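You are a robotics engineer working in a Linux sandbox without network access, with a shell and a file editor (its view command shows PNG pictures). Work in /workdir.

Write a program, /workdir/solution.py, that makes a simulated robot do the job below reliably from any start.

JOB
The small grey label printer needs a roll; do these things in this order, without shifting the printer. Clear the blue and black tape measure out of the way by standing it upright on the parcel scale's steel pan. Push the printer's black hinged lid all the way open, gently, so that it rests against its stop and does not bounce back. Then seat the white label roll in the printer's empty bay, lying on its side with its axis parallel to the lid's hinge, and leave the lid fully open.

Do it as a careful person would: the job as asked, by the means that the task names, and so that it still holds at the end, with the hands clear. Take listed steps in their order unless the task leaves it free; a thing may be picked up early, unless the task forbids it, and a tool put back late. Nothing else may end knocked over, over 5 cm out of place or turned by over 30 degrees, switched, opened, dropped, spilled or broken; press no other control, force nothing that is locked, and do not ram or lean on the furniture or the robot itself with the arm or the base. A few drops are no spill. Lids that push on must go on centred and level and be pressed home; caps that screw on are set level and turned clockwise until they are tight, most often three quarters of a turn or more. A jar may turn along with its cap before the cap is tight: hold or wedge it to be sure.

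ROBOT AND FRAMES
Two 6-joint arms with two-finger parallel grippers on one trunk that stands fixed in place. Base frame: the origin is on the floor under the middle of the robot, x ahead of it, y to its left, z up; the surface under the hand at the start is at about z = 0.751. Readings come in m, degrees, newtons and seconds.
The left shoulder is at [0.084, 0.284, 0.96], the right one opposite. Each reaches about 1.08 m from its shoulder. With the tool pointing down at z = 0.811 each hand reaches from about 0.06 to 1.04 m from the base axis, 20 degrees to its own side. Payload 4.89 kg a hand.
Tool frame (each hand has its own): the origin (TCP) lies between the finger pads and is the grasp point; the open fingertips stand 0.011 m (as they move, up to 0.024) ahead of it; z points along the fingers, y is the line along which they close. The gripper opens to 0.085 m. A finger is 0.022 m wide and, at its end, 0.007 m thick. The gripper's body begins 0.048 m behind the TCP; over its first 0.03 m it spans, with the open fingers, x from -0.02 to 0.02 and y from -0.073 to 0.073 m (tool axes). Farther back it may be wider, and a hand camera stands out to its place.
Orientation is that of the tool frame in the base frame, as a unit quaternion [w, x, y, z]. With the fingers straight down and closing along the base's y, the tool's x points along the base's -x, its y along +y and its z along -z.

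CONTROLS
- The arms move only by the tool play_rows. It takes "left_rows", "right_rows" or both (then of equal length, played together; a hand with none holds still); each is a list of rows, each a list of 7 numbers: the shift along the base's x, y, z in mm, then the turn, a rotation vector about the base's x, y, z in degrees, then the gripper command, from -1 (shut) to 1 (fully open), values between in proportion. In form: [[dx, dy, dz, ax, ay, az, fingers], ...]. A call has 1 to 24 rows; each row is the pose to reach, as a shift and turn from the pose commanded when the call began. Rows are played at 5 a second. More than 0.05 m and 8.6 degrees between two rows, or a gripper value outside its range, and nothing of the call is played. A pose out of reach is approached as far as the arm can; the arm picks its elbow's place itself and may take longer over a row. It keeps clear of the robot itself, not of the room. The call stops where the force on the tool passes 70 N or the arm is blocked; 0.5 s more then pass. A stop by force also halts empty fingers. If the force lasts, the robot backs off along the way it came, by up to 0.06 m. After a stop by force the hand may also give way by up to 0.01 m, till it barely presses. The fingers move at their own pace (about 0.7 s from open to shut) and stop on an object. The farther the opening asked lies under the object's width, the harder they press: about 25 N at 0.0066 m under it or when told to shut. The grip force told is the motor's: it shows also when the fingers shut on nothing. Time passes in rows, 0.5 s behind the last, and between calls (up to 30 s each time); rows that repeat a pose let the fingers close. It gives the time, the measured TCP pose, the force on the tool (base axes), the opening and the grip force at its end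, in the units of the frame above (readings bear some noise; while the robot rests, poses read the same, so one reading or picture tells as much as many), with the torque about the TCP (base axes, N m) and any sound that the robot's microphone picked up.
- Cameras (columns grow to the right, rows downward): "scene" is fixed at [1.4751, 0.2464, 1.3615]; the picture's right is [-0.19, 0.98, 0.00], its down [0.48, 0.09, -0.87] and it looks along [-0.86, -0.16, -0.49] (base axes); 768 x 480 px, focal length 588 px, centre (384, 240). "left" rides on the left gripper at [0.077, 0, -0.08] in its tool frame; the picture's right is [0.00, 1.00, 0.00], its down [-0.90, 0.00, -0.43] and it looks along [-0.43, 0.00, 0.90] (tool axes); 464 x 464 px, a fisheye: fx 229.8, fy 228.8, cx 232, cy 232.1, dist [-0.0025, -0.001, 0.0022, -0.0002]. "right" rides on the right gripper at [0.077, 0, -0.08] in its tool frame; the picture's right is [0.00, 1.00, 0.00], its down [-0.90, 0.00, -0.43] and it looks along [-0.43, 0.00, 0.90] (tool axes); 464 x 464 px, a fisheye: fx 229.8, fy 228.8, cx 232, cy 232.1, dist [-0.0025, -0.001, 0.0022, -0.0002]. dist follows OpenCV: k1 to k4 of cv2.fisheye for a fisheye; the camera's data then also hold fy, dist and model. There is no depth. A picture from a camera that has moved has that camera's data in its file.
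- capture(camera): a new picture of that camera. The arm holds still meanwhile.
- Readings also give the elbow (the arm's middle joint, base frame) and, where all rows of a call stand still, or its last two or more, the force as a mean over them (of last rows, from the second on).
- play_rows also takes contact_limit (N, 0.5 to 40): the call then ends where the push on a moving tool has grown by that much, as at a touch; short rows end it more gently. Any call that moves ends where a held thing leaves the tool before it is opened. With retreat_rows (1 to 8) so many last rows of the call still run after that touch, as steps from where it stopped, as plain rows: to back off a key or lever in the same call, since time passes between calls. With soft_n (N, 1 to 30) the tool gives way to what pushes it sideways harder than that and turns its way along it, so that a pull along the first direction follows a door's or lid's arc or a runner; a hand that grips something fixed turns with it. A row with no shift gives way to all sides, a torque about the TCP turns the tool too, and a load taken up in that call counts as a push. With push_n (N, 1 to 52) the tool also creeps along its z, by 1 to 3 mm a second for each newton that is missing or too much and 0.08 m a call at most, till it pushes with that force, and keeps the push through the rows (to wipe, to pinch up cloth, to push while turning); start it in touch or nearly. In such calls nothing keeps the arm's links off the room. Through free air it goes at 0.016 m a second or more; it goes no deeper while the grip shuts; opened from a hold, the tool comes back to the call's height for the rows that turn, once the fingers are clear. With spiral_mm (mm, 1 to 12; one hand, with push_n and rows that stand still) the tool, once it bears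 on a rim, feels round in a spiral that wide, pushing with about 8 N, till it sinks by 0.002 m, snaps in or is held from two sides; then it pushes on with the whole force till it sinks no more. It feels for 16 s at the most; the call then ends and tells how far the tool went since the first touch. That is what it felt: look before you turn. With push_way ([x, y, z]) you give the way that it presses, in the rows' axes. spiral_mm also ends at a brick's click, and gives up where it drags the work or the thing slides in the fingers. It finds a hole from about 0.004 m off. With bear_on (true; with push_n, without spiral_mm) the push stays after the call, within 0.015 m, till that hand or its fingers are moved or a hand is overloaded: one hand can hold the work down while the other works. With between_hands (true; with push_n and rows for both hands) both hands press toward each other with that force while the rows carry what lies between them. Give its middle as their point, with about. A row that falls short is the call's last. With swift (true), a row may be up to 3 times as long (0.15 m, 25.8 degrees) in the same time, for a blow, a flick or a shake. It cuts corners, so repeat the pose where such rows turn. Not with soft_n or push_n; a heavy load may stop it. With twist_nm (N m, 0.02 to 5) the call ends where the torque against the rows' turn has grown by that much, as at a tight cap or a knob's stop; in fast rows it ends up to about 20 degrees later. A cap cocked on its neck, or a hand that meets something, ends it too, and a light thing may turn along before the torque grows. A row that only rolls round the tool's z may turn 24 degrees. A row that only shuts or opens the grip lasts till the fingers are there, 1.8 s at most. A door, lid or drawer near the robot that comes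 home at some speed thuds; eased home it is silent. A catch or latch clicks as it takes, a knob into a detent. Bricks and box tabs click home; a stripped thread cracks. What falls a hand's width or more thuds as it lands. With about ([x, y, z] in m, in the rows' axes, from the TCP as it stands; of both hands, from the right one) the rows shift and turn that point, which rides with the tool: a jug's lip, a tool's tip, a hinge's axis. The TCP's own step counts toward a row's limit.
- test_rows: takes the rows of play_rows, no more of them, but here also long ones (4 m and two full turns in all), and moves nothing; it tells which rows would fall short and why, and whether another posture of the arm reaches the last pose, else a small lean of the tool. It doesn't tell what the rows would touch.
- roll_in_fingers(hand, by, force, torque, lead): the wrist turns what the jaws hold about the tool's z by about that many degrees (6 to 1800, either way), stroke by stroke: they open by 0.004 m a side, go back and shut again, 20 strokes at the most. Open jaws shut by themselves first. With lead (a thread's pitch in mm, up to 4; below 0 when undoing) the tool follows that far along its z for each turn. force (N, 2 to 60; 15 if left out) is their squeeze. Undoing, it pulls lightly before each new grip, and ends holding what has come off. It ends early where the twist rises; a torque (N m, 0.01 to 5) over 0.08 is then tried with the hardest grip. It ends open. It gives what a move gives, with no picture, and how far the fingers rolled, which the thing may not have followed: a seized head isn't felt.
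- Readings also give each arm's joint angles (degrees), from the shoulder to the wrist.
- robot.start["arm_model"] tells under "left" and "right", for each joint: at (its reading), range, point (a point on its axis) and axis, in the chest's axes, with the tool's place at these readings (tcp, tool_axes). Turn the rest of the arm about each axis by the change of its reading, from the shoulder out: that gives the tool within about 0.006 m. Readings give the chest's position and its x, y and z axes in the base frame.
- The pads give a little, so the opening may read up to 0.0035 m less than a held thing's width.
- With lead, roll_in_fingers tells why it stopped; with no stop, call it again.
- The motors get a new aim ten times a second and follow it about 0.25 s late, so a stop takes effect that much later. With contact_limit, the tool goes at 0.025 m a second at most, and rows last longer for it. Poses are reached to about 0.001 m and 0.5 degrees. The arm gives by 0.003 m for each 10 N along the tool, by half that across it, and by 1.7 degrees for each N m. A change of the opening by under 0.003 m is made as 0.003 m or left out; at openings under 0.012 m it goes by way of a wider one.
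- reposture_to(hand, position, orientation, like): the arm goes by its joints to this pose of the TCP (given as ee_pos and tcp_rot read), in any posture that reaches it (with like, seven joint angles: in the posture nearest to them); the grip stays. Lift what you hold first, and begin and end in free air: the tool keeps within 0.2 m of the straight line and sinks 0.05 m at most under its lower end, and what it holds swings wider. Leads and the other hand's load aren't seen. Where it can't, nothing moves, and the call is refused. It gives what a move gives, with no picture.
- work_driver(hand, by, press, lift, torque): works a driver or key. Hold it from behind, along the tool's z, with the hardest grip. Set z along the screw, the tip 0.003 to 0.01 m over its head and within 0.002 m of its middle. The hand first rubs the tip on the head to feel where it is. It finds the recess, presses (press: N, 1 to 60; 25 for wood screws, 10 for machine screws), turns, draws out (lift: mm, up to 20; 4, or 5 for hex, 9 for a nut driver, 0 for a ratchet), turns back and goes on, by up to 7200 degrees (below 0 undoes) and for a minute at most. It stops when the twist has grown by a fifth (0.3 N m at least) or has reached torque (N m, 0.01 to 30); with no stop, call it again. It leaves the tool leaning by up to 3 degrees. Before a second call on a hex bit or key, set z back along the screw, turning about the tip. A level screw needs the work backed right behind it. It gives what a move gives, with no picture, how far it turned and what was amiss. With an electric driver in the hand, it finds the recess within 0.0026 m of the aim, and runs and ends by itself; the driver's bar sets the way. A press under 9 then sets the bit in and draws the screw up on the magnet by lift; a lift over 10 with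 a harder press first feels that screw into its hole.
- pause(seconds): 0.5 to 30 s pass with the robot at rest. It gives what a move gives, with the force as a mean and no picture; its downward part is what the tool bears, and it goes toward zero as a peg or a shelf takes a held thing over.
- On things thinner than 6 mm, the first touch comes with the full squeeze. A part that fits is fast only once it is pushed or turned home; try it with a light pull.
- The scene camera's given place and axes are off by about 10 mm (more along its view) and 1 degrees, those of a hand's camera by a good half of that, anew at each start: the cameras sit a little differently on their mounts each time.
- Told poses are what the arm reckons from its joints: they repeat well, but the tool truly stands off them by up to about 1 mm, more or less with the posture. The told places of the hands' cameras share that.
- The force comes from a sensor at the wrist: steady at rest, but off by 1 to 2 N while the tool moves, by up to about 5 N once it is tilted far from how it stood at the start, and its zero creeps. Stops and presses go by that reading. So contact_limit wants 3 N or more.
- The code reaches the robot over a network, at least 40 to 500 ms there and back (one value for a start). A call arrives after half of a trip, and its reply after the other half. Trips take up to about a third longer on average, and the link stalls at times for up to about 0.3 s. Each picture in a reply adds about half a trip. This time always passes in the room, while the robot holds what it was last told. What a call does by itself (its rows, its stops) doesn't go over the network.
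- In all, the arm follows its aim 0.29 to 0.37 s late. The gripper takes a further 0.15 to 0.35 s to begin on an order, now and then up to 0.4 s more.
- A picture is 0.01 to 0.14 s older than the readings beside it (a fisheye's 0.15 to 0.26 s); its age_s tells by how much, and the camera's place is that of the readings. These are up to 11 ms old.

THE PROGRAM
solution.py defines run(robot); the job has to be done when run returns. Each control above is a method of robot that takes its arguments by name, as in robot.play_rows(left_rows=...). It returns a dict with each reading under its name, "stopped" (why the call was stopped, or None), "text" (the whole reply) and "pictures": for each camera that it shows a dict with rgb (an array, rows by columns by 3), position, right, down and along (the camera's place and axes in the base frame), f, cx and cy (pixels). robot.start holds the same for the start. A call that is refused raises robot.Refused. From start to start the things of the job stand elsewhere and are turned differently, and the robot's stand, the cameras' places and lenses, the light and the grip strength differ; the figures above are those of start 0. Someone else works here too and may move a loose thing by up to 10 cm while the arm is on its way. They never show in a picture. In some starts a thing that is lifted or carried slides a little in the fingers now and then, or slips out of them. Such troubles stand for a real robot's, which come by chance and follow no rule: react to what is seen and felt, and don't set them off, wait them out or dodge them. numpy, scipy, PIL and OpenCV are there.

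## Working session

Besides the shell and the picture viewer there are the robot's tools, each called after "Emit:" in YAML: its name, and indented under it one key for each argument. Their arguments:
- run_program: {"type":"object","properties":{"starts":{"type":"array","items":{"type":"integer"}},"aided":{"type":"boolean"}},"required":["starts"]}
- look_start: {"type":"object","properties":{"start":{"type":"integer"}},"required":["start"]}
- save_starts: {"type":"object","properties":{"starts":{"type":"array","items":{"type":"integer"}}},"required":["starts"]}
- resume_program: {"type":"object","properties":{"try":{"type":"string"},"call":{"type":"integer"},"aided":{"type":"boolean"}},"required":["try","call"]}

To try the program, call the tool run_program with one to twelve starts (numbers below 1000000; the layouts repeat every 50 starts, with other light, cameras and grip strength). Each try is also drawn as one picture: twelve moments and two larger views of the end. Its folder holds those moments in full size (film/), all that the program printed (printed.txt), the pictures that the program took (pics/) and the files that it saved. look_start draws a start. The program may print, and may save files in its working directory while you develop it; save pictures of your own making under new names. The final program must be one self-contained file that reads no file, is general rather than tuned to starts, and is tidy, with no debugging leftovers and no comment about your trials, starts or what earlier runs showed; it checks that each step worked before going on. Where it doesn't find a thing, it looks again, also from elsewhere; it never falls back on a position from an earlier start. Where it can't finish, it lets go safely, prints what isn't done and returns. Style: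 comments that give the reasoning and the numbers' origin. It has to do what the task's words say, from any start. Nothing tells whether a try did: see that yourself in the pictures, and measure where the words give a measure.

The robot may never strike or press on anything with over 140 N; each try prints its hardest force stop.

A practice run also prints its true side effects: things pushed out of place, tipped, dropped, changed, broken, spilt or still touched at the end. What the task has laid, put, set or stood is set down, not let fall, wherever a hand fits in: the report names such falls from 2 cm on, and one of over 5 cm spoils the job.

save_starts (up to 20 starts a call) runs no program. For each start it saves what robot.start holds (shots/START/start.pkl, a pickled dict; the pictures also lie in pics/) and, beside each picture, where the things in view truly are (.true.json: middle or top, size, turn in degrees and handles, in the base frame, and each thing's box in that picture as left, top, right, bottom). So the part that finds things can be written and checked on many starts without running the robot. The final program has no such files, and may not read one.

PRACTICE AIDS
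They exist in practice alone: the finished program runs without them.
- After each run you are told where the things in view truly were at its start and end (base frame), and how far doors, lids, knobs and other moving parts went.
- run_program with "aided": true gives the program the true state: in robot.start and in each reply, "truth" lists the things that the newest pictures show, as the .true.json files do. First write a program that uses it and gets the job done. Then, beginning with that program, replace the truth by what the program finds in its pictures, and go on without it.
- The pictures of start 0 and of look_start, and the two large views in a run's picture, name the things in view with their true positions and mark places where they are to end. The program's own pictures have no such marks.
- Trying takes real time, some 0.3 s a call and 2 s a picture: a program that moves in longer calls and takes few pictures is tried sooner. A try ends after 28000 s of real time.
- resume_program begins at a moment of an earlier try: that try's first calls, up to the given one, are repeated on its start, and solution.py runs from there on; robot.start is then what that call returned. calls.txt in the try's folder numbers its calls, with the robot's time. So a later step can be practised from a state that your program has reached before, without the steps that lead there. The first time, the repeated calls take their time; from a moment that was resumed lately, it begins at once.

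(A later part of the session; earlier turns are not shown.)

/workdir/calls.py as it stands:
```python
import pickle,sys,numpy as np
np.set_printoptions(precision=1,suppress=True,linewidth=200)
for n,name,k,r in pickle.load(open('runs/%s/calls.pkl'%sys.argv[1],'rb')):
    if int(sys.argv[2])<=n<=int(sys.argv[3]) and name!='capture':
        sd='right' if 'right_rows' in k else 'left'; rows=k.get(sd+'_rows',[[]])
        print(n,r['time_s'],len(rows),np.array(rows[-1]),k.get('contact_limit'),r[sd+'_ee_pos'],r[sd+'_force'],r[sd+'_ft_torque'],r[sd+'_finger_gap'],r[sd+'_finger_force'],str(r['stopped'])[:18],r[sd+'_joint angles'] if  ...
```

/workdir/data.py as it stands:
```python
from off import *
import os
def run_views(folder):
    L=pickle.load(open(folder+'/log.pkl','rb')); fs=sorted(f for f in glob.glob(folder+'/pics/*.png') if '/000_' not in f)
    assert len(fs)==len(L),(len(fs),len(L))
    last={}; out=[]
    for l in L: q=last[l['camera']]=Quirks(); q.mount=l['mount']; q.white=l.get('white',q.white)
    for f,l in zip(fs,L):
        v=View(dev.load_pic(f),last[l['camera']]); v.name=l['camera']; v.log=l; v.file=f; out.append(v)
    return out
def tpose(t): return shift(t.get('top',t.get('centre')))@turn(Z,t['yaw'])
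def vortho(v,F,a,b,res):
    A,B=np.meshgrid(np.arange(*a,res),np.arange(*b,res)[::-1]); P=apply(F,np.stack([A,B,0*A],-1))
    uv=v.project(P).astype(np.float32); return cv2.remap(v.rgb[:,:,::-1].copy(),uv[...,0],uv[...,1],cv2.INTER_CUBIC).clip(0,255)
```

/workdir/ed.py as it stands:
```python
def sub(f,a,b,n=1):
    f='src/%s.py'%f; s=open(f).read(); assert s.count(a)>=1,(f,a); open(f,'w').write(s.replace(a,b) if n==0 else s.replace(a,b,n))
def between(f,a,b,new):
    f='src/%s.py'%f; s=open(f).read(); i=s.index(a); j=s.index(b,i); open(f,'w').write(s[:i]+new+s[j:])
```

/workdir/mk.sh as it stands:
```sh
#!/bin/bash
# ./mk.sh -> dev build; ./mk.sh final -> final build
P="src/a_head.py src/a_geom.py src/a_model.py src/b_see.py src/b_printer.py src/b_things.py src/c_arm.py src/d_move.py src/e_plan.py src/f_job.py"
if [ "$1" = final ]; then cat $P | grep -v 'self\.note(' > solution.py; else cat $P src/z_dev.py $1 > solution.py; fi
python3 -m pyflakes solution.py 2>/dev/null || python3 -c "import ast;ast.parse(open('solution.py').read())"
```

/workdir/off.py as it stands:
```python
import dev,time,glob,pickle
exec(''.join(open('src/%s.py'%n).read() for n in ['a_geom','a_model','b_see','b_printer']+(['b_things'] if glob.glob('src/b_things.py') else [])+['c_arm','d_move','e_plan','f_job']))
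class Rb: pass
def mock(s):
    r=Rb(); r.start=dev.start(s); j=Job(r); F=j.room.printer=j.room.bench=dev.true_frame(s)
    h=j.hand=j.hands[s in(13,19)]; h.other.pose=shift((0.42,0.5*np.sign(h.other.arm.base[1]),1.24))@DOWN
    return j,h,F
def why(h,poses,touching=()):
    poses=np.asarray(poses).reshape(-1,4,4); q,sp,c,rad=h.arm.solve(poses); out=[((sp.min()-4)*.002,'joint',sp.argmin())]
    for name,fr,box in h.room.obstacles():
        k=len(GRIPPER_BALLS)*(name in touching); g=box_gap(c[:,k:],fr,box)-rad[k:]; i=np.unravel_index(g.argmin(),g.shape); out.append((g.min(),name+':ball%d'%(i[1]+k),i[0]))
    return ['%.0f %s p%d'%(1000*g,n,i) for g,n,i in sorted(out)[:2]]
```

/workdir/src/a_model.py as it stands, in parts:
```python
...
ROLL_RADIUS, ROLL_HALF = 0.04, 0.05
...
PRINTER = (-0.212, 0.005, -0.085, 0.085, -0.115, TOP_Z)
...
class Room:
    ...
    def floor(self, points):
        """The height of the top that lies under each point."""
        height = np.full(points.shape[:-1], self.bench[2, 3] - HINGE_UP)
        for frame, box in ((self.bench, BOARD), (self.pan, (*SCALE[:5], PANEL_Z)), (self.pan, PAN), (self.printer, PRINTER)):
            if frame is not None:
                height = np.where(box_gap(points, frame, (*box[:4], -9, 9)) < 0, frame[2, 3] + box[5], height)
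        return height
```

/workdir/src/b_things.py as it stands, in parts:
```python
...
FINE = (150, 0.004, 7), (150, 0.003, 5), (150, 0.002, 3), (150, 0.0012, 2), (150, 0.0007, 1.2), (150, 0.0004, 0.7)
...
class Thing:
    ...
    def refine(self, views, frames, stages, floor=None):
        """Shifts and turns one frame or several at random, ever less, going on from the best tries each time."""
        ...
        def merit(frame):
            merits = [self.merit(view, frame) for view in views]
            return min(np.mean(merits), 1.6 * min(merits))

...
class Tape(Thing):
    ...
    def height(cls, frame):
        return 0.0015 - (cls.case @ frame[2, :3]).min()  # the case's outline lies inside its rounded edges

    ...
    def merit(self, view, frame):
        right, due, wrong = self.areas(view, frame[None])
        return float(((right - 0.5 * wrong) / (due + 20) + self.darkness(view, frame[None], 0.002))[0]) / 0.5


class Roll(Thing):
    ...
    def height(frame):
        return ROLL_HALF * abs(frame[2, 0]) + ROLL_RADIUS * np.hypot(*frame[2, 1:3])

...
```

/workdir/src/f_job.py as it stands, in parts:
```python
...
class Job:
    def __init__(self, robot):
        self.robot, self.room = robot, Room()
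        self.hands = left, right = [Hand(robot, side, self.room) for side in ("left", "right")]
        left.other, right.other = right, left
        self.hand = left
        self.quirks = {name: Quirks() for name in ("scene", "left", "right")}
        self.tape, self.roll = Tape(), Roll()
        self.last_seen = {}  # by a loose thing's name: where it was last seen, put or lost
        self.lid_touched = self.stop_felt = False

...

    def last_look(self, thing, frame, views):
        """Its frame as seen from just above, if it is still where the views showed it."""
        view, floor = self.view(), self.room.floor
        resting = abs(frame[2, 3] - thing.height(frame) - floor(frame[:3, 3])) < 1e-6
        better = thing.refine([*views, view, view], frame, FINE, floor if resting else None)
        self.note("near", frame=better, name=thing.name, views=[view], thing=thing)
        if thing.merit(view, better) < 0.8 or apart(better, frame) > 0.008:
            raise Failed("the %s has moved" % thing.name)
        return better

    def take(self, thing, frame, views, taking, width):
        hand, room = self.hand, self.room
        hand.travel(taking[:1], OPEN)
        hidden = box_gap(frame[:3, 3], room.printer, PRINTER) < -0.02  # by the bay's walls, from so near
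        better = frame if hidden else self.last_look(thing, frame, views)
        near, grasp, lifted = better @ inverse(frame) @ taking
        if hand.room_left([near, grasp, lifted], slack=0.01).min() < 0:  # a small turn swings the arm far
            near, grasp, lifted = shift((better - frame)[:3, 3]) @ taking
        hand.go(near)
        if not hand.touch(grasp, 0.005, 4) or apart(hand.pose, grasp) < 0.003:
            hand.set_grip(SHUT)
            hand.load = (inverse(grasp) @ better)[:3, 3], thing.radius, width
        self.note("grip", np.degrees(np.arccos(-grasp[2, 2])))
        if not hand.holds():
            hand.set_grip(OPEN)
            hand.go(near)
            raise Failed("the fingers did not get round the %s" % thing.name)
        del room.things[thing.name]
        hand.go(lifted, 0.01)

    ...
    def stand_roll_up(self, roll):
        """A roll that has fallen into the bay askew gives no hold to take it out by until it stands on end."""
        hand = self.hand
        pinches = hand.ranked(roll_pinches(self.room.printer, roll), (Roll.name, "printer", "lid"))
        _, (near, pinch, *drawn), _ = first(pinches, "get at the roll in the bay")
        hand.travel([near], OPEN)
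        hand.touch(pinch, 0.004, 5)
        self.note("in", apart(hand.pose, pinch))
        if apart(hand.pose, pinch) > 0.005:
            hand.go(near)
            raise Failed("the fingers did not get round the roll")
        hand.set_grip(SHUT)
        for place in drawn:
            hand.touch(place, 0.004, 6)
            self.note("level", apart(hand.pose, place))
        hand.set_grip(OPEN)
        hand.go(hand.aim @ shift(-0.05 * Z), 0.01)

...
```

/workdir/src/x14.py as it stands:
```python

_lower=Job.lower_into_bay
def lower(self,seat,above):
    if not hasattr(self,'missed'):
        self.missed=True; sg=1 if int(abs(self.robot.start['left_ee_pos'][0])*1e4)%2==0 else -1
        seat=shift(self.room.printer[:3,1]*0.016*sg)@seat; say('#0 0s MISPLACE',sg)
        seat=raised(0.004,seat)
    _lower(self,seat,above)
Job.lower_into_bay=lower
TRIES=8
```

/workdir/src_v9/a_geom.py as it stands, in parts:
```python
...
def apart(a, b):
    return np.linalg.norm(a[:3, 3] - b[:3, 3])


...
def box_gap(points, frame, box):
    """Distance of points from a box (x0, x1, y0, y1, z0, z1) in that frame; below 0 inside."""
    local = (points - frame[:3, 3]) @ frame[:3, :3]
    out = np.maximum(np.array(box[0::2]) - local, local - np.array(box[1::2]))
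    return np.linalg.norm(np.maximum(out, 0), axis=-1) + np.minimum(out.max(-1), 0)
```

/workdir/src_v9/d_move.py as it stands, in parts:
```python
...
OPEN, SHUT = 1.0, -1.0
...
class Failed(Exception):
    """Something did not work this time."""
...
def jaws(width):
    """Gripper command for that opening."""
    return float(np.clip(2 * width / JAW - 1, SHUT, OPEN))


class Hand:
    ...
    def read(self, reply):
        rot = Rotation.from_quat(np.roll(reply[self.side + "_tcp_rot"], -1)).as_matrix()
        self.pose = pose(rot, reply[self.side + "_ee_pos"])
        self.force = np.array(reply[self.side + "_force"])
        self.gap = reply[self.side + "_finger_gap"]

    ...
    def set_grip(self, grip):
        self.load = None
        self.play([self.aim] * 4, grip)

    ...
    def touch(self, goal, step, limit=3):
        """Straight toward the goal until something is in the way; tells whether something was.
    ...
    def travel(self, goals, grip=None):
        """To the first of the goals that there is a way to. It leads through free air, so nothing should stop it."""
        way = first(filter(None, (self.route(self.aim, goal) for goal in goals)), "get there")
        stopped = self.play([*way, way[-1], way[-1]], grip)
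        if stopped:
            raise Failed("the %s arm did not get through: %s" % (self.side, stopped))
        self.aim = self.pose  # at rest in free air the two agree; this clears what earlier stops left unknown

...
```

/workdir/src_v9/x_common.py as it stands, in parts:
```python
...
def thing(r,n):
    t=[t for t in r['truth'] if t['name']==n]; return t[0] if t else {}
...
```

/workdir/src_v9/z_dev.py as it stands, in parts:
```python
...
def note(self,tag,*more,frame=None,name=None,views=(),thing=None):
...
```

```bash
cd /workdir && cat > rec.py <<'E'
import sys,glob,re
for f in sorted(glob.glob('runs/%s*/notes.txt'%sys.argv[1])):
    t=open(f).read(); out=[f.split('/')[1][9:]]
    for l in t[t.find('MISPLACE')-6:].split('\n'):
        w=l.split()
        if len(w)<3: continue
        if l.startswith('   #'): out.append(l.strip()[:70])
        elif w[2]=='MISPLACE': out.append('side'+w[3])
        elif w[2] in('in','level','down','seat'): out.append('%s%.0f'%(w[2],1000*float(w[-1])))
        elif w[2]=='grip': out.append(w[0]+'grip')
        elif w[2]=='bay': out.append('| %sbay%s/%s'%(w[0],w[-2],w[-1]))
        elif w[2]=='TROUBLE': out.append('!'+' '.join(w[3:8]))
        elif w[2] in('end','SAG'): out.append(' '.join(w[1:5]))
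    print(*out)
E
python3 rec.py 053
```

```text
50 side-1 seat1 | #124bay139/0 in1 level1 level1 | #140bay90/0 #147grip down1 #170grip seat0 | #186bay47/1 613s end lid 100.0
51 side-1 seat0 | #120bay37/0 in1 level0 level0 | #137bay90/0 #143grip down0 #165grip seat0 | #180bay120/1 587s end lid 100.0
52 side1 seat0 | #123bay40/0 in1 level1 level25 | #141bay42/0 in1 level1 level24 | #159bay42/0 in1 level0 level0 | #176bay94/0 #182grip #184 ['stopped in row 1 (left hand): the held thing left the tool'] !the load has slipped out | #193bay95/0 #199grip 553s SAG lid 100.0 down28 #221grip seat1 | #236bay82/1 705s end lid 100.0
57 side-1 seat-0 | #111bay36/0 in1 level1 #118 ['stopped in row 7 (left hand): the held thing left the tool'] level29 | #129bay99/0 #136grip 412s SAG lid 100.0 428s SAG lid 100.0 down61 #161grip 494s SAG lid 100.0 down5 #184grip seat0 | #199bay123/1 650s end lid 100.0
60 side1 seat-1 | #114bay36/0 in0 level0 level1 | #130bay90/0 #136grip 428s SAG lid 100.0 down58 !the roll has moved lid !the roll has moved lid !the roll has moved lid !the roll has moved lid !the roll has moved lid 649s end lid 100.0
63 side-1 seat2 | #112bay40/0 in1 level0 level1 | #128bay90/0 #135grip #137 ['stopped in row 1 (right hand): the held thing left the tool'] !the load has slipped out | #146bay90/0 #153grip down1 #175grip seat-0 | #190bay6/1 640s end lid 100.0
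64 side1 seat0 | #110bay35/0 in1 level1 level21 | #128bay39/0 in1 level1 level1 | #145bay94/0 #151grip !the fingers did not get | #160bay100/0 #166grip down24 #188grip seat1 | #204bay58/1 683s end lid 100.0
81 side1 #105 ['stopped in row 4 (left hand): the held thing left the tool'] !the load has slipped out | #114bay57/0 in11 !the fingers did not get | #129bay65/0 in1 level0 level1 | #145bay102/0 #151grip #152 ['stopped in row 4 (left hand): the held thing left the tool'] !the load has slipped out | #161bay102/0 #167grip 477s SAG lid 99.8 480s SAG lid 99.9 down60 #192grip down4 #212grip seat-0 | #227bay133/1 694s end lid 100.0
```

```bash
cd /workdir && sed -n '/MISPLACE/,$p' runs/053_start57/notes.txt | grep -v " check \|glimpse\|found\| pan " | cut -c1-140 | head -12; python3 calls.py 053_start57 116 121;  python3 calls.py 053_start57 136 144; echo; python3 calls.py 053_start81 101 106; grep " near \| found " runs/053_start60/notes.txt | tail -4 | cut -c1-150; python3 - <<'E'
from data import *
V={v.log['n']:v for v in run_views('runs/053_start60')}
n=[int(l.split()[0][1:]) for l in open('runs/053_start60/notes.txt') if ' near ' in l][-1]
W={v.log['n']:v for v in run_views('runs/053_start57')}
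ks=sorted(V); i=ks.index(n)
cv2.imwrite('m.png',np.hstack([v.rgb[:,:,::-1] for v in (V[ks[i-1]],V[n],W[129])]))
E
```

```text
#0 0s MISPLACE -1
#101 306s seat lid 100.0 [0. 1. 0.] [0. 0. 0.] F [ 0.4 -0.2 -2.8] gap 0.0796 -0.0004
#111 0s bay roll at [-0.061 -0.002 -0.031] up [ 1.  1. -1.] merit [1.66 1.75 1.11] err [ 0.2 -0.3 -0.6] -0.4 tilt 36 0
#115 340s in lid 100.0 [0. 1. 0.] [0. 0. 0.] F [ 0.6 -0.1  0.4] gap 0.0844 0.0007
#117 344s level lid 100.0 [0. 1. 0.] [0. 0. 0.] F [ 1.   0.6 -3.8] gap 0.0819 0.001
   #118 ['stopped in row 7 (left hand): the held thing left the tool']
#120 348s level lid 100.0 [3. 8. 0.] [1. 1. 0.] F [ 0.5 -0.4  0.8] gap 0.0 0.0287
#129 0s bay roll at [-0.078  0.007 -0.035] up [-1. -0.  0.] merit [2.38 0.42 1.09] err [11.5 -0.6  5.2] -16.8 tilt 99 0
#136 390s grip lid 100.0 [3. 8. 0.] [1. 1. 0.] F [ 0.9 -0.3  4.3] gap 0.0817 42.0
#138 412s SAG lid 100.0 [3. 8. 0.] [1. 1. 0.] F [-3.8 -1.4 -2.3] gap 0.0817
#140 428s SAG lid 100.0 [3. 8. 0.] [1. 1. 0.] F [-6.4 -1.2 -0.9] gap 0.0808
#144 436s down lid 100.0 [3. 8. 0.] [1. 1. 0.] F [-6.1 -1.7 -2.8] gap 0.08 0.0611
116 341.6 4 [ 0.  0.  0.  0.  0.  0. -1.] None [0.8448, 0.1597, 0.8757] [0.0, -2.5, 0.1] [0.03, 0.19, 0.11] 0.0823 42.9 None 
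117 343.6 6 [-2.  -0.1 21.7  0.   0.   0.  -1. ] 6.0 [0.8436, 0.1592, 0.8965] [1.0, 0.7, -3.8] [-0.17, 0.1, 0.03] 0.0819 40.6 None 
118 345.5 10 [-5. 39.  0.  0.  0.  0. -1.] 6.0 [0.8405, 0.1745, 0.9014] [0.6, -11.8, 4.3] [-0.02, 0.07, -0.07] 0.0512 17.2 stopped in row 7 ( 
119 346.4 24 [-2.1 22.8 -4.5 -0.1 -0.  -0.1 -1. ] 6.5 [0.8406, 0.1721, 0.9063] [0.6, -0.6, 0.3] [-0.07, 0.16, 0.08] 0.0 34.6 stopped in row 1 ( 
120 348.4 24 [-2.  22.4 -8.1  0.3  0.2  0.2 -1. ] 6.5 [0.8404, 0.1722, 0.9061] [0.5, -0.4, 0.8] [-0.11, 0.17, 0.07] 0.0 34.6 stopped in row 6 ( 
121 350.8 4 [0. 0. 0. 0. 0. 0. 1.] None [0.8411, 0.1728, 0.906] [1.3, 0.3, 0.2] [-0.03, 0.16, 0.06] 0.0853 0.1 None 
136 390.4 4 [ 0.  0.  0.  0.  0.  0. -1.] None [0.8303, 0.214, 0.8753] [0.9, -0.2, 4.3] [0.03, 0.14, 0.12] 0.0817 42.7 None 
137 392.0 4 [ 0.  0. 30.  0.  0.  0. -1.] None [0.8299, 0.2147, 0.9048] [0.9, -0.8, -3.3] [0.08, 0.12, 0.15] 0.0817 42.7 None 
138 412.1 24 [-289.3  -18.7  -29.1  -96.6   15.2   52.2   -1. ] 5 [0.6084, 0.047, 0.996] [-3.7, -1.7, -2.3] [0.29, -0.16, 0.41] 0.0817 42.5 stopped in row 14  
139 413.6 3 [ 0.  0. 25.  0.  0.  0. -1.] None [0.6082, 0.0474, 1.0202] [-4.0, -1.8, -2.4] [0.34, -0.2, 0.42] 0.0817 42.0 None 
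140 427.5 18 [-101.9  190.4 -165.4  -50.3   47.7   28.5   -1. ] 5 [0.5118, 0.2284, 0.8473] [-6.3, -1.7, -0.9] [0.3, -0.46, 0.65] 0.0808 38.7 stopped in row 15  
141 428.9 3 [ 0.  0. 25.  0.  0.  0. -1.] None [0.5115, 0.2282, 0.8718] [-5.8, -2.5, -3.3] [0.3, -0.53, 0.7] 0.08 36.4 None 
142 431.2 5 [-5.3  9.   8.3 -2.3  4.4  2.9 -1. ] 5 [0.5065, 0.2365, 0.8793] [-6.1, -1.9, -3.6] [0.23, -0.57, 0.69] 0.08 36.3 None 
143 434.6 24 [  0.    0.4 -47.4  -0.1  -0.   -0.   -1. ] 3.0 [0.5067, 0.2369, 0.8567] [-5.9, -1.8, -2.5] [0.31, -0.54, 0.7] 0.08 36.2 stopped in row 14  
144 435.8 24 [ -0.1   0.2 -23.7  -0.1  -0.   -0.   -1. ] 3.5 [0.5069, 0.2366, 0.8567] [-5.9, -2.2, -2.8] [0.36, -0.53, 0.7] 0.08 35.5 stopped in row 3 ( 

101 271.0 4 [ 0.  0.  0.  0.  0.  0. -1.] None [0.4747, -0.1311, 0.796] [-0.6, 0.0, -0.2] [-0.11, -0.18, 0.03] 0.08 34.1 None 
102 272.6 4 [ 0.  0. 30.  0.  0.  0. -1.] None [0.475, -0.131, 0.8256] [-0.5, 0.2, -4.3] [-0.06, -0.06, 0.02] 0.0796 33.9 None 
103 294.6 23 [290.9 363.9 140.  -14.7 -13.2 107.3  -1. ] 5 [0.765, 0.2325, 0.9656] [-0.1, -0.7, -4.1] [0.09, 0.01, 0.05] 0.0796 33.7 None 
104 301.4 8 [98.1 10.1  0.6  0.2  0.2  0.1 -1. ] 5 [0.8635, 0.2428, 0.9661] [0.0, -0.6, -4.0] [0.07, 0.03, 0.02] 0.0796 33.9 None 
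105 303.0 4 [  9.9  16.9 -25.9   0.2   0.2   0.1  -1. ] None [0.8738, 0.2595, 0.9404] [0.0, -0.8, 0.0] [0.09, 0.03, 0.03] 0.0524 1.9 stopped in row 4 ( 
106 305.3 4 [0. 0. 0. 0. 0. 0. 1.] None [0.8739, 0.2595, 0.9405] [0.2, -0.9, 0.0] [0.11, 0.05, 0.04] 0.0852 0.1 None 
#193 0s found roll at [-0.383  0.024 -0.068] up [-1. -0.  0.] merit [1.58 1.54 1.28] err [-0.2  0.2 -0.1] -2.2 tilt 90
#195 0s near roll at [-0.383  0.024 -0.068] up [-1. -0.  0.] merit [0.19] err [-0.1  0.  -0.1] -6.6 tilt 90
#205 0s found roll at [-0.383  0.024 -0.068] up [-1.  0.  0.] merit [1.75 1.38 1.56] err [-0.4  0.1 -0.1] -51.4 tilt 90
#208 0s near roll at [-0.383  0.024 -0.068] up [-1.  0.  0.] merit [0.34] err [-0.4  0.1 -0.1] -49.9 tilt 90[ WARN:0@1.302] global loadsave.cpp:1063 imwrite_ Unsupported depth image for selected encoder is fallbacked to CV_8U.
```

View /workdir/m.png

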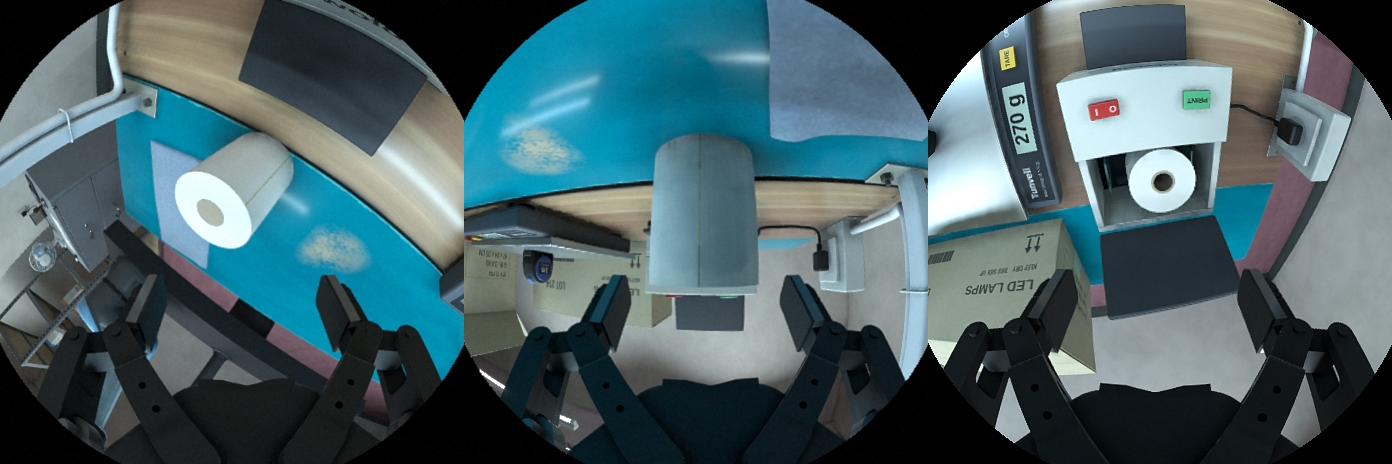

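```bash
cd /workdir && cat > e_tmp.py <<'E'
from ed import *
sub('f_job','''        hand.set_grip(SHUT)
        for place in drawn:
            hand.touch(place, 0.004, 6)
            self.note("level", apart(hand.pose, place))
''','''        hand.set_grip(jaws(2 * ROLL_RADIUS - 0.003))  # lightly, so that it can swing
        hand.touch(up, 0.004, 6)
        self.note("level", apart(hand.pose, up))
        hand.touch(over, 0.001)  # a harder push on a guide would turn the printer
        self.note("level", apart(hand.pose, over))
''')
sub('f_job','(near, pinch, *drawn)','(near, pinch, up, over)')
between('f_job','    def last_look','        near, grasp, lifted = better @','''    def last_look(self, thing, frame, views):
        """Its frame as seen from just above, if it is still where the views showed it.

        From so near, the bay's walls hide it, and shade can make it melt into its background.
        So this look is left out in the bay, and where the thing was missed by it but found again.
        """
        room = self.room
        if box_gap(frame[:3, 3], room.printer, PRINTER) < -0.02 or any(apart(frame, place) < 0.005 for place in self.missed_at):
            return frame
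        view = self.view()
        resting = abs(frame[2, 3] - thing.height(frame) - room.floor(frame[:3, 3])) < 1e-6
        better = thing.refine([*views, view, view], frame, FINE, room.floor if resting else None)
        self.note("near", frame=better, name=thing.name, views=[view], thing=thing)
        if thing.merit(view, better) < 0.8 or apart(better, frame) > 0.008:
            self.missed_at.append(frame)
            raise Failed("the %s has moved" % thing.name)
        return better

    def take(self, thing, frame, views, taking, width):
        hand = self.hand
        hand.travel(taking[:1], OPEN)
        better = self.last_look(thing, frame, views)
''')
sub('f_job','        del room.things[thing.name]','        del self.room.things[thing.name]')
sub('f_job','''        self.lid_touched = self.stop_felt = False''','''        self.missed_at = []  # frames at which a last look did not show the thing
        self.lid_touched = self.stop_felt = False''')
E
python3 e_tmp.py; sed -i "s/'missed'/'misplaced'/; s/self.missed=/self.misplaced=/" src/x14.py; ./mk.sh src/x14.py
```

```text
(no output)
```

Emit:
run_program:
  starts: [52,57,60,64,68,84]
  aided: true

```text
start 52: the program ran to its end; ended at 477 s after 168 calls; force stops 0; side effects: none; picture: runs/054_start52/film.png
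truly, at the start (base frame, m): tape measure middle [0.857, 0.166, 0.904], turned -92.0 degrees; scale platter top [0.791, -0.162, 0.808], turned -92.0 degrees; printer lid middle [0.856, 0.166, 0.866], turned to -0.0 degrees (shut 0.0, open 100.0); label roll middle [0.502, -0.071, 0.787], turned -41.0 degrees; bench lamp switch middle [0.491, 0.417, 1.14], turned to 8.0 degrees (shut -8.0, open 8.0); short carton flap middle [0.742, -0.426, 1.044], turned to 120.0 degrees (shut 0.0, open 120.0); daylight lamp box middle [0.493, -0.361, 0.86], turned -92.0 degrees; print button middle [0.744, 0.215, 0.874], slid to -0.0 (shut 0.0, open 0.003); printer switch middle [0.741, 0.125, 0.874], turned to -8.0 degrees (shut -8.0, open 8.0); tare button middle [0.625, -0.218, 0.795], slid to -0.0 (shut 0.0, open 0.003); cleaning rag middle [0.362, 0.305, 0.748], its own corners [[0.224, 0.356, 0.748], [0.226, 0.353, 0.749], [0.484, 0.379, 0.75], [0.484, 0.381, 0.748]], 52% lying open; scale switch middle [0.623, -0.283, 0.795], turned to 8.0 degrees (shut -8.0, open 8.0); daylight lamp box middle [0.486, -0.496, 0.86], turned -87.0 degrees; label printer middle [0.774, 0.169, 0.81], turned -92.0 degrees
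truly, at the end (base frame, m): tape measure middle [0.792, -0.167, 0.841], turned -154.0 degrees; scale platter top [0.791, -0.162, 0.808], turned -92.0 degrees; printer lid middle [0.929, 0.165, 0.926], turned to 99.9 degrees (shut 0.0, open 100.0); label roll middle [0.851, 0.16, 0.806], turned 88.0 degrees; bench lamp switch middle [0.491, 0.417, 1.14], turned to 8.0 degrees (shut -8.0, open 8.0); long carton flap middle [0.584, -0.685, 1.049], turned to 120.0 degrees (shut 0.0, open 120.0); short carton flap middle [0.742, -0.426, 1.044], turned to 120.0 degrees (shut 0.0, open 120.0); daylight lamp box middle [0.486, -0.496, 0.86], turned -87.0 degrees; daylight lamp box middle [0.484, -0.631, 0.86], turned -96.0 degrees; daylight lamp box middle [0.493, -0.361, 0.86], turned -92.0 degrees
truly, parts that move: printer lid turns from 0 (shut) to 100 (open) degrees: -0 at the start, -0 to 100 on the way, 99.9 at the end; bench lamp switch turns from -8 (shut) to 8 (open) degrees: 8 at the start, 8 to 8 on the way, 8 at the end; short carton flap turns from 0 (shut) to 120 (open) degrees: 120 at the start, 120 to 120 on the way, 120 at the end; print button slides from 0 (shut) to 3 (open) mm: -0 at the start, -0 to -0 on the way, -0 at the end; printer switch turns from -8 (shut) to 8 (open) degrees: -8 at the start, -8 to -8 on the way, -8 at the end; tare button slides from 0 (shut) to 3 (open) mm: -0 at the start, -0 to -0 on the way, -0 at the end; scale switch turns from -8 (shut) to 8 (open) degrees: 8 at the start, 8 to 8 on the way, 8 at the end; long carton flap turns from 0 (shut) to 120 (open) degrees: 120 at the start, 120 to 120 on the way, 120 at the end

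start 57: the program ran to its end; ended at 648 s after 233 calls; force stops 0; side effects: none; picture: runs/054_start57/film.png
truly, at the start (base frame, m): tape measure middle [0.844, 0.201, 0.916], turned -88.0 degrees; scale platter top [0.724, -0.129, 0.819], turned 179.0 degrees; printer lid middle [0.842, 0.201, 0.877], turned to -0.0 degrees (shut 0.0, open 100.0); label roll middle [0.367, -0.183, 0.798], turned -86.0 degrees; bench lamp switch middle [0.46, 0.422, 1.152], turned to 8.0 degrees (shut -8.0, open 8.0); print button middle [0.727, 0.241, 0.886], slid to -0.0 (shut 0.0, open 0.003); printer switch middle [0.731, 0.151, 0.886], turned to -8.0 degrees (shut -8.0, open 8.0); scale switch middle [0.6, 0.037, 0.807], turned to 8.0 degrees (shut -8.0, open 8.0); cleaning rag middle [0.339, 0.3, 0.76], its own corners [[0.198, 0.341, 0.759], [0.2, 0.338, 0.761], [0.455, 0.384, 0.761], [0.455, 0.385, 0.759]], 52% lying open; label printer middle [0.76, 0.197, 0.822], turned -88.0 degrees; tare button middle [0.665, 0.036, 0.807], slid to -0.0 (shut 0.0, open 0.003); label printer plug middle [0.774, 0.435, 0.831], turned 2.0 degrees
truly, at the end (base frame, m): tape measure middle [0.721, -0.131, 0.853], turned -142.0 degrees; scale platter top [0.724, -0.129, 0.819], turned 179.0 degrees; printer lid middle [0.915, 0.204, 0.937], turned to 100.0 degrees (shut 0.0, open 100.0); label roll middle [0.84, 0.199, 0.844], turned -85.0 degrees; bench lamp switch middle [0.46, 0.422, 1.152], turned to 8.0 degrees (shut -8.0, open 8.0); long carton flap middle [0.638, -0.669, 1.06], turned to 120.0 degrees (shut 0.0, open 120.0); daylight lamp box middle [0.525, -0.489, 0.871], turned -83.0 degrees; daylight lamp box middle [0.534, -0.623,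 0.871], turned -92.0 degrees; daylight lamp box middle [0.522, -0.354, 0.871], turned -88.0 degrees; short carton flap middle [0.775, -0.399, 1.056], turned to 120.0 degrees (shut 0.0, open 120.0)
truly, parts that move: printer lid turns from 0 (shut) to 100 (open) degrees: -0 at the start, -0 to 100 on the way, 100 at the end; bench lamp switch turns from -8 (shut) to 8 (open) degrees: 8 at the start, 8 to 8 on the way, 8 at the end; print button slides from 0 (shut) to 3 (open) mm: -0 at the start, -0 to -0 on the way, -0 at the end; printer switch turns from -8 (shut) to 8 (open) degrees: -8 at the start, -8 to -8 on the way, -8 at the end; scale switch turns from -8 (shut) to 8 (open) degrees: 8 at the start, 8 to 8 on the way, 8 at the end; tare button slides from 0 (shut) to 3 (open) mm: -0 at the start, -0 to -0 on the way, -0 at the end; long carton flap turns from 0 (shut) to 120 (open) degrees: 120 at the start, 120 to 120 on the way, 120 at the end; short carton flap turns from 0 (shut) to 120 (open) degrees: 120 at the start, 120 to 120 on the way, 120 at the end
Giving up: it does not stay as it is put. Not done: seat the roll.

start 60: the program ran to its end; ended at 655 s after 215 calls; force stops 0; side effects: none; picture: runs/054_start60/film.png
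truly, at the start (base frame, m): tape measure middle [0.95, 0.273, 0.903], turned -83.0 degrees; scale platter top [0.92, -0.116, 0.806], turned -76.0 degrees; printer lid middle [0.949, 0.273, 0.864], turned to -0.0 degrees (shut 0.0, open 100.0); label roll middle [0.47, -0.049, 0.785], turned -145.0 degrees; bench lamp switch middle [0.551, 0.466, 1.139], turned to 8.0 degrees (shut -8.0, open 8.0); daylight lamp box middle [0.669, -0.303, 0.858], turned -83.0 degrees; cleaning rag middle [0.44, 0.336, 0.747], its own corners [[0.296, 0.367, 0.746], [0.298, 0.364, 0.748], [0.549, 0.428, 0.748], [0.55, 0.43, 0.746]], 52% lying open; tare button middle [0.775, -0.215, 0.794], slid to -0.0 (shut 0.0, open 0.003); print button middle [0.831, 0.305, 0.873], slid to -0.0 (shut 0.0, open 0.003); short carton flap middle [0.925, -0.329, 1.043], turned to 120.0 degrees (shut 0.0, open 120.0); scale switch middle [0.79, -0.278, 0.794], turned to 8.0 degrees (shut -8.0, open 8.0); daylight lamp box middle [0.682, -0.437, 0.858], turned -78.0 degrees
truly, at the end (base frame, m): tape measure middle [0.86, -0.082, 0.84], turned -176.0 degrees; scale platter top [0.92, -0.116, 0.806], turned -76.0 degrees; printer lid middle [1.022, 0.281, 0.924], turned to 100.0 degrees (shut 0.0, open 100.0); label roll middle [0.945, 0.275, 0.805], turned 97.0 degrees; bench lamp switch middle [0.551, 0.466, 1.139], turned to 8.0 degrees (shut -8.0, open 8.0); long carton flap middle [0.808, -0.609, 1.048], turned to 120.0 degrees (shut 0.0, open 120.0)
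truly, parts that move: printer lid turns from 0 (shut) to 100 (open) degrees: -0 at the start, -0 to 100 on the way, 100 at the end; bench lamp switch turns from -8 (shut) to 8 (open) degrees: 8 at the start, 8 to 8 on the way, 8 at the end; tare button slides from 0 (shut) to 3 (open) mm: -0 at the start, -0 to -0 on the way, -0 at the end; print button slides from 0 (shut) to 3 (open) mm: -0 at the start, -0 to -0 on the way, -0 at the end; short carton flap turns from 0 (shut) to 120 (open) degrees: 120 at the start, 120 to 120 on the way, 120 at the end; scale switch turns from -8 (shut) to 8 (open) degrees: 8 at the start, 8 to 8 on the way, 8 at the end; long carton flap turns from 0 (shut) to 120 (open) degrees: 120 at the start, -0.2 to 120 on the way, 120 at the end; printer switch turns from -8 (shut) to 8 (open) degrees: -8 at the start, -8 to -8 on the way, -8 at the end

start 64: the program ran to its end; ended at 591 s after 196 calls; force stops 0; side effects: none; picture: runs/054_start64/film.png
truly, at the start (base frame, m): tape measure middle [0.846, 0.19, 0.899], turned -88.0 degrees; scale platter top [0.802, -0.158, 0.802], turned -88.0 degrees; printer lid middle [0.845, 0.19, 0.86], turned to -0.0 degrees (shut 0.0, open 100.0); label roll middle [0.261, -0.136, 0.781], turned 163.0 degrees; bench lamp switch middle [0.464, 0.414, 1.135], turned to 8.0 degrees (shut -8.0, open 8.0); print button middle [0.73, 0.23, 0.868], slid to -0.0 (shut 0.0, open 0.003); printer switch middle [0.733, 0.141, 0.869], turned to -8.0 degrees (shut -8.0, open 8.0); daylight lamp box middle [0.52, -0.362, 0.854], turned -88.0 degrees
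truly, at the end (base frame, m): tape measure middle [0.796, -0.153, 0.836], turned -146.0 degrees; scale platter top [0.802, -0.158, 0.802], turned -88.0 degrees; printer lid middle [0.918, 0.193, 0.92], turned to 100.0 degrees (shut 0.0, open 100.0); label roll middle [0.84, 0.194, 0.8], turned 92.0 degrees; bench lamp switch middle [0.464, 0.414, 1.135], turned to 8.0 degrees (shut -8.0, open 8.0); long carton flap middle [0.634, -0.679, 1.043], turned to 120.0 degrees (shut 0.0, open 120.0); daylight lamp box middle [0.523, -0.497, 0.854], turned -83.0 degrees; short carton flap middle [0.773, -0.409, 1.038], turned to 120.0 degrees (shut 0.0, open 120.0); daylight lamp box middle [0.52, -0.362, 0.854], turned -88.0 degrees; daylight lamp box middle [0.531, -0.632, 0.854], turned -92.0 degrees
truly, parts that move: printer lid turns from 0 (shut) to 100 (open) degrees: -0 at the start, -0 to 100 on the way, 100 at the end; bench lamp switch turns from -8 (shut) to 8 (open) degrees: 8 at the start, 8 to 8 on the way, 8 at the end; print button slides from 0 (shut) to 3 (open) mm: -0 at the start, -0 to -0 on the way, -0 at the end; printer switch turns from -8 (shut) to 8 (open) degrees: -8 at the start, -8 to -8 on the way, -8 at the end; long carton flap turns from 0 (shut) to 120 (open) degrees: 120 at the start, 120 to 120 on the way, 120 at the end; short carton flap turns from 0 (shut) to 120 (open) degrees: 120 at the start, 120 to 120 on the way, 120 at the end; tare button slides from 0 (shut) to 3 (open) mm: -0 at the start, -0 to -0 on the way, -0 at the end; long carton flap turns from 0 (shut) to 120 (open) degrees: 120 at the start, 120 to 120 on the way, 120 at the end

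start 68: the program ran to its end; ended at 555 s after 200 calls; force stops 0; side effects: none; picture: runs/054_start68/film.png
truly, at the start (base frame, m): tape measure middle [0.89, 0.089, 0.905], turned -95.0 degrees; scale platter top [0.806, -0.235, 0.809], turned -95.0 degrees; printer lid middle [0.889, 0.089, 0.866], turned to -0.0 degrees (shut 0.0, open 100.0); label roll middle [0.477, -0.08, 0.788], turned 11.0 degrees; bench lamp switch middle [0.539, 0.359, 1.141], turned to 8.0 degrees (shut -8.0, open 8.0); print button middle [0.78, 0.144, 0.875], slid to -0.0 (shut 0.0, open 0.003); short carton flap middle [0.742, -0.496, 1.045], turned to 120.0 degrees (shut 0.0, open 120.0); daylight lamp box middle [0.497, -0.418, 0.861], turned -95.0 degrees; printer switch middle [0.772, 0.054, 0.875], turned to -8.0 degrees (shut -8.0, open 8.0); cleaning rag middle [0.404, 0.255, 0.749], its own corners [[0.269, 0.314, 0.749], [0.27, 0.311, 0.75], [0.53, 0.322, 0.75], [0.53, 0.324, 0.749]], 52% lying open; tare button middle [0.637, -0.282, 0.796], slid to -0.0 (shut 0.0, open 0.003); scale switch middle [0.631, -0.347, 0.796], turned to 8.0 degrees (shut -8.0, open 8.0)
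truly, at the end (base frame, m): tape measure middle [0.804, -0.231, 0.842], turned 146.0 degrees; scale platter top [0.806, -0.235, 0.809], turned -95.0 degrees; printer lid middle [0.962, 0.083, 0.927], turned to 100.0 degrees (shut 0.0, open 100.0); label roll middle [0.886, 0.094, 0.807], turned 85.0 degrees; long carton flap middle [0.57, -0.746, 1.05], turned to 120.0 degrees (shut 0.0, open 120.0); short carton flap middle [0.742, -0.496, 1.045], turned to 120.0 degrees (shut 0.0, open 120.0); daylight lamp box middle [0.483, -0.552, 0.861], turned -90.0 degrees; daylight lamp box middle [0.497, -0.418, 0.861], turned -95.0 degrees; daylight lamp box middle [0.473, -0.687, 0.861], turned -99.0 degrees
truly, parts that move: printer lid turns from 0 (shut) to 100 (open) degrees: -0 at the start, -0 to 100 on the way, 100 at the end; bench lamp switch turns from -8 (shut) to 8 (open) degrees: 8 at the start, 8 to 8 on the way, 8 at the end; print button slides from 0 (shut) to 3 (open) mm: -0 at the start, -0 to -0 on the way, -0 at the end; short carton flap turns from 0 (shut) to 120 (open) degrees: 120 at the start, 120 to 120 on the way, 120 at the end; printer switch turns from -8 (shut) to 8 (open) degrees: -8 at the start, -8 to -8 on the way, -8 at the end; tare button slides from 0 (shut) to 3 (open) mm: -0 at the start, -0 to -0 on the way, -0 at the end; scale switch turns from -8 (shut) to 8 (open) degrees: 8 at the start, 8 to 8 on the way, 8 at the end; long carton flap turns from 0 (shut) to 120 (open) degrees: 120 at the start, 120 to 120 on the way, 120 at the end

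start 84: the program ran to its end; ended at 719 s after 227 calls; force stops 0; side effects: none; picture: runs/054_start84/film.png
truly, at the start (base frame, m): tape measure middle [0.898, 0.074, 0.903], turned -95.0 degrees; scale platter top [0.794, -0.238, 0.807], turned -103.0 degrees; printer lid middle [0.896, 0.075, 0.865], turned to -0.0 degrees (shut 0.0, open 100.0); label roll middle [0.516, -0.041, 0.786], turned -62.0 degrees; bench lamp switch middle [0.545, 0.343, 1.139], turned to 8.0 degrees (shut -8.0, open 8.0)
truly, at the end (base frame, m): tape measure middle [0.793, -0.234, 0.84], turned 138.0 degrees; printer lid middle [0.969, 0.068, 0.925], turned to 100.0 degrees (shut 0.0, open 100.0); label roll middle [0.893, 0.079, 0.805], turned -95.0 degrees; long carton flap middle [0.584, -0.762, 1.048], turned to 120.0 degrees (shut 0.0, open 120.0); short carton flap middle [0.753, -0.511, 1.043], turned to 120.0 degrees (shut 0.0, open 120.0); daylight lamp box middle [0.495, -0.569, 0.859], turned -90.0 degrees; daylight lamp box middle [0.508, -0.435, 0.859], turned -95.0 degrees; daylight lamp box middle [0.486, -0.704, 0.859], turned -99.0 degrees
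truly, parts that move: printer lid turns from 0 (shut) to 100 (open) degrees: -0 at the start, -0 to 100 on the way, 100 at the end; bench lamp switch turns from -8 (shut) to 8 (open) degrees: 8 at the start, 8 to 8 on the way, 8 at the end; long carton flap turns from 0 (shut) to 120 (open) degrees: 120 at the start, 120 to 120 on the way, 120 at the end; short carton flap turns from 0 (shut) to 120 (open) degrees: 120 at the start, 120 to 120 on the way, 120 at the end; printer switch turns from -8 (shut) to 8 (open) degrees: -8 at the start, -8 to -8 on the way, -8 at the end; print button slides from 0 (shut) to 3 (open) mm: -0 at the start, -0 to -0 on the way, -0 at the end; tare button slides from 0 (shut) to 3 (open) mm: -0 at the start, -0 to -0 on the way, -0 at the end; scale switch turns from -8 (shut) to 8 (open) degrees: 8 at the start, 8 to 8 on the way, 8 at the end
```

```bash
cd /workdir && python3 rec.py 054; grep -h " end " runs/054*/notes.txt | cut -c1-70; cp -r src src_v10
```

```text
52 side1 seat22 seat32 seat10 seat20 seat51 seat40 seat-0 | #155bay14/1 477s end lid 99.9
57 side-1 seat-0 | #113bay36/0 in1 level1 level0 | #130bay38/0 in1 level0 level1 | #148bay39/0 in2 level0 level1 | #165bay39/0 in1 level1 level1 | #183bay40/0 in2 level0 level1 | #201bay40/0 in2 level1 level0 | #220bay39/0 in1 level1 level1 648s end lid 100.0
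60 side1 seat-0 | #114bay37/0 in1 level1 level1 | #131bay90/0 #137grip 435s SAG lid 100.0 down55 #162grip down3 #184grip seat1 | #200bay66/1 655s end lid 100.0
64 side1 seat0 | #122bay137/0 in0 level0 level0 | #139bay83/0 #145grip 438s SAG lid 100.0 448s SAG lid 100.0 down42 #169grip seat0 | #184bay118/1 591s end lid 100.0
68 side-1 seat-0 | #126bay132/0 in1 #132 ['stopped in row 6 (left hand): the held thing left the tool'] level0 level1 | #144bay90/0 #150grip down0 #171grip seat1 | #187bay115/1 555s end lid 100.0
84 side1 seat1 | #111bay37/0 in1 level1 level1 | #128bay90/0 !the arm has no room | #137bay90/0 #143grip 464s SAG lid 100.0 down58 !the roll has moved lid #179grip down3 #199grip seat1 | #215bay81/1 719s end lid 100.0
#168 477s end lid 99.9 [0. 1. 0.] [0. 0. 0.] F [ 0.8 -0.6 -0.2] gap 0.
#233 648s end lid 100.0 [0. 1. 0.] [0. 0. 0.] F [-0.3 -0.8 -0.9] gap 0
#215 655s end lid 100.0 [1. 0. 0.] [1. 0. 0.] F [-0.8 -0.5  0.2] gap 0
#196 591s end lid 100.0 [-1.  1.  0.] [0. 1. 0.] F [-0.4 -0.2  0. ] ga
#200 555s end lid 100.0 [1. 1. 0.] [0. 0. 0.] F [-0.8 -0.7  0.5] gap 0
#227 719s end lid 100.0 [0. 0. 0.] [1. 0. 0.] F [-0.4 -0.1 -1.5] gap 0
```

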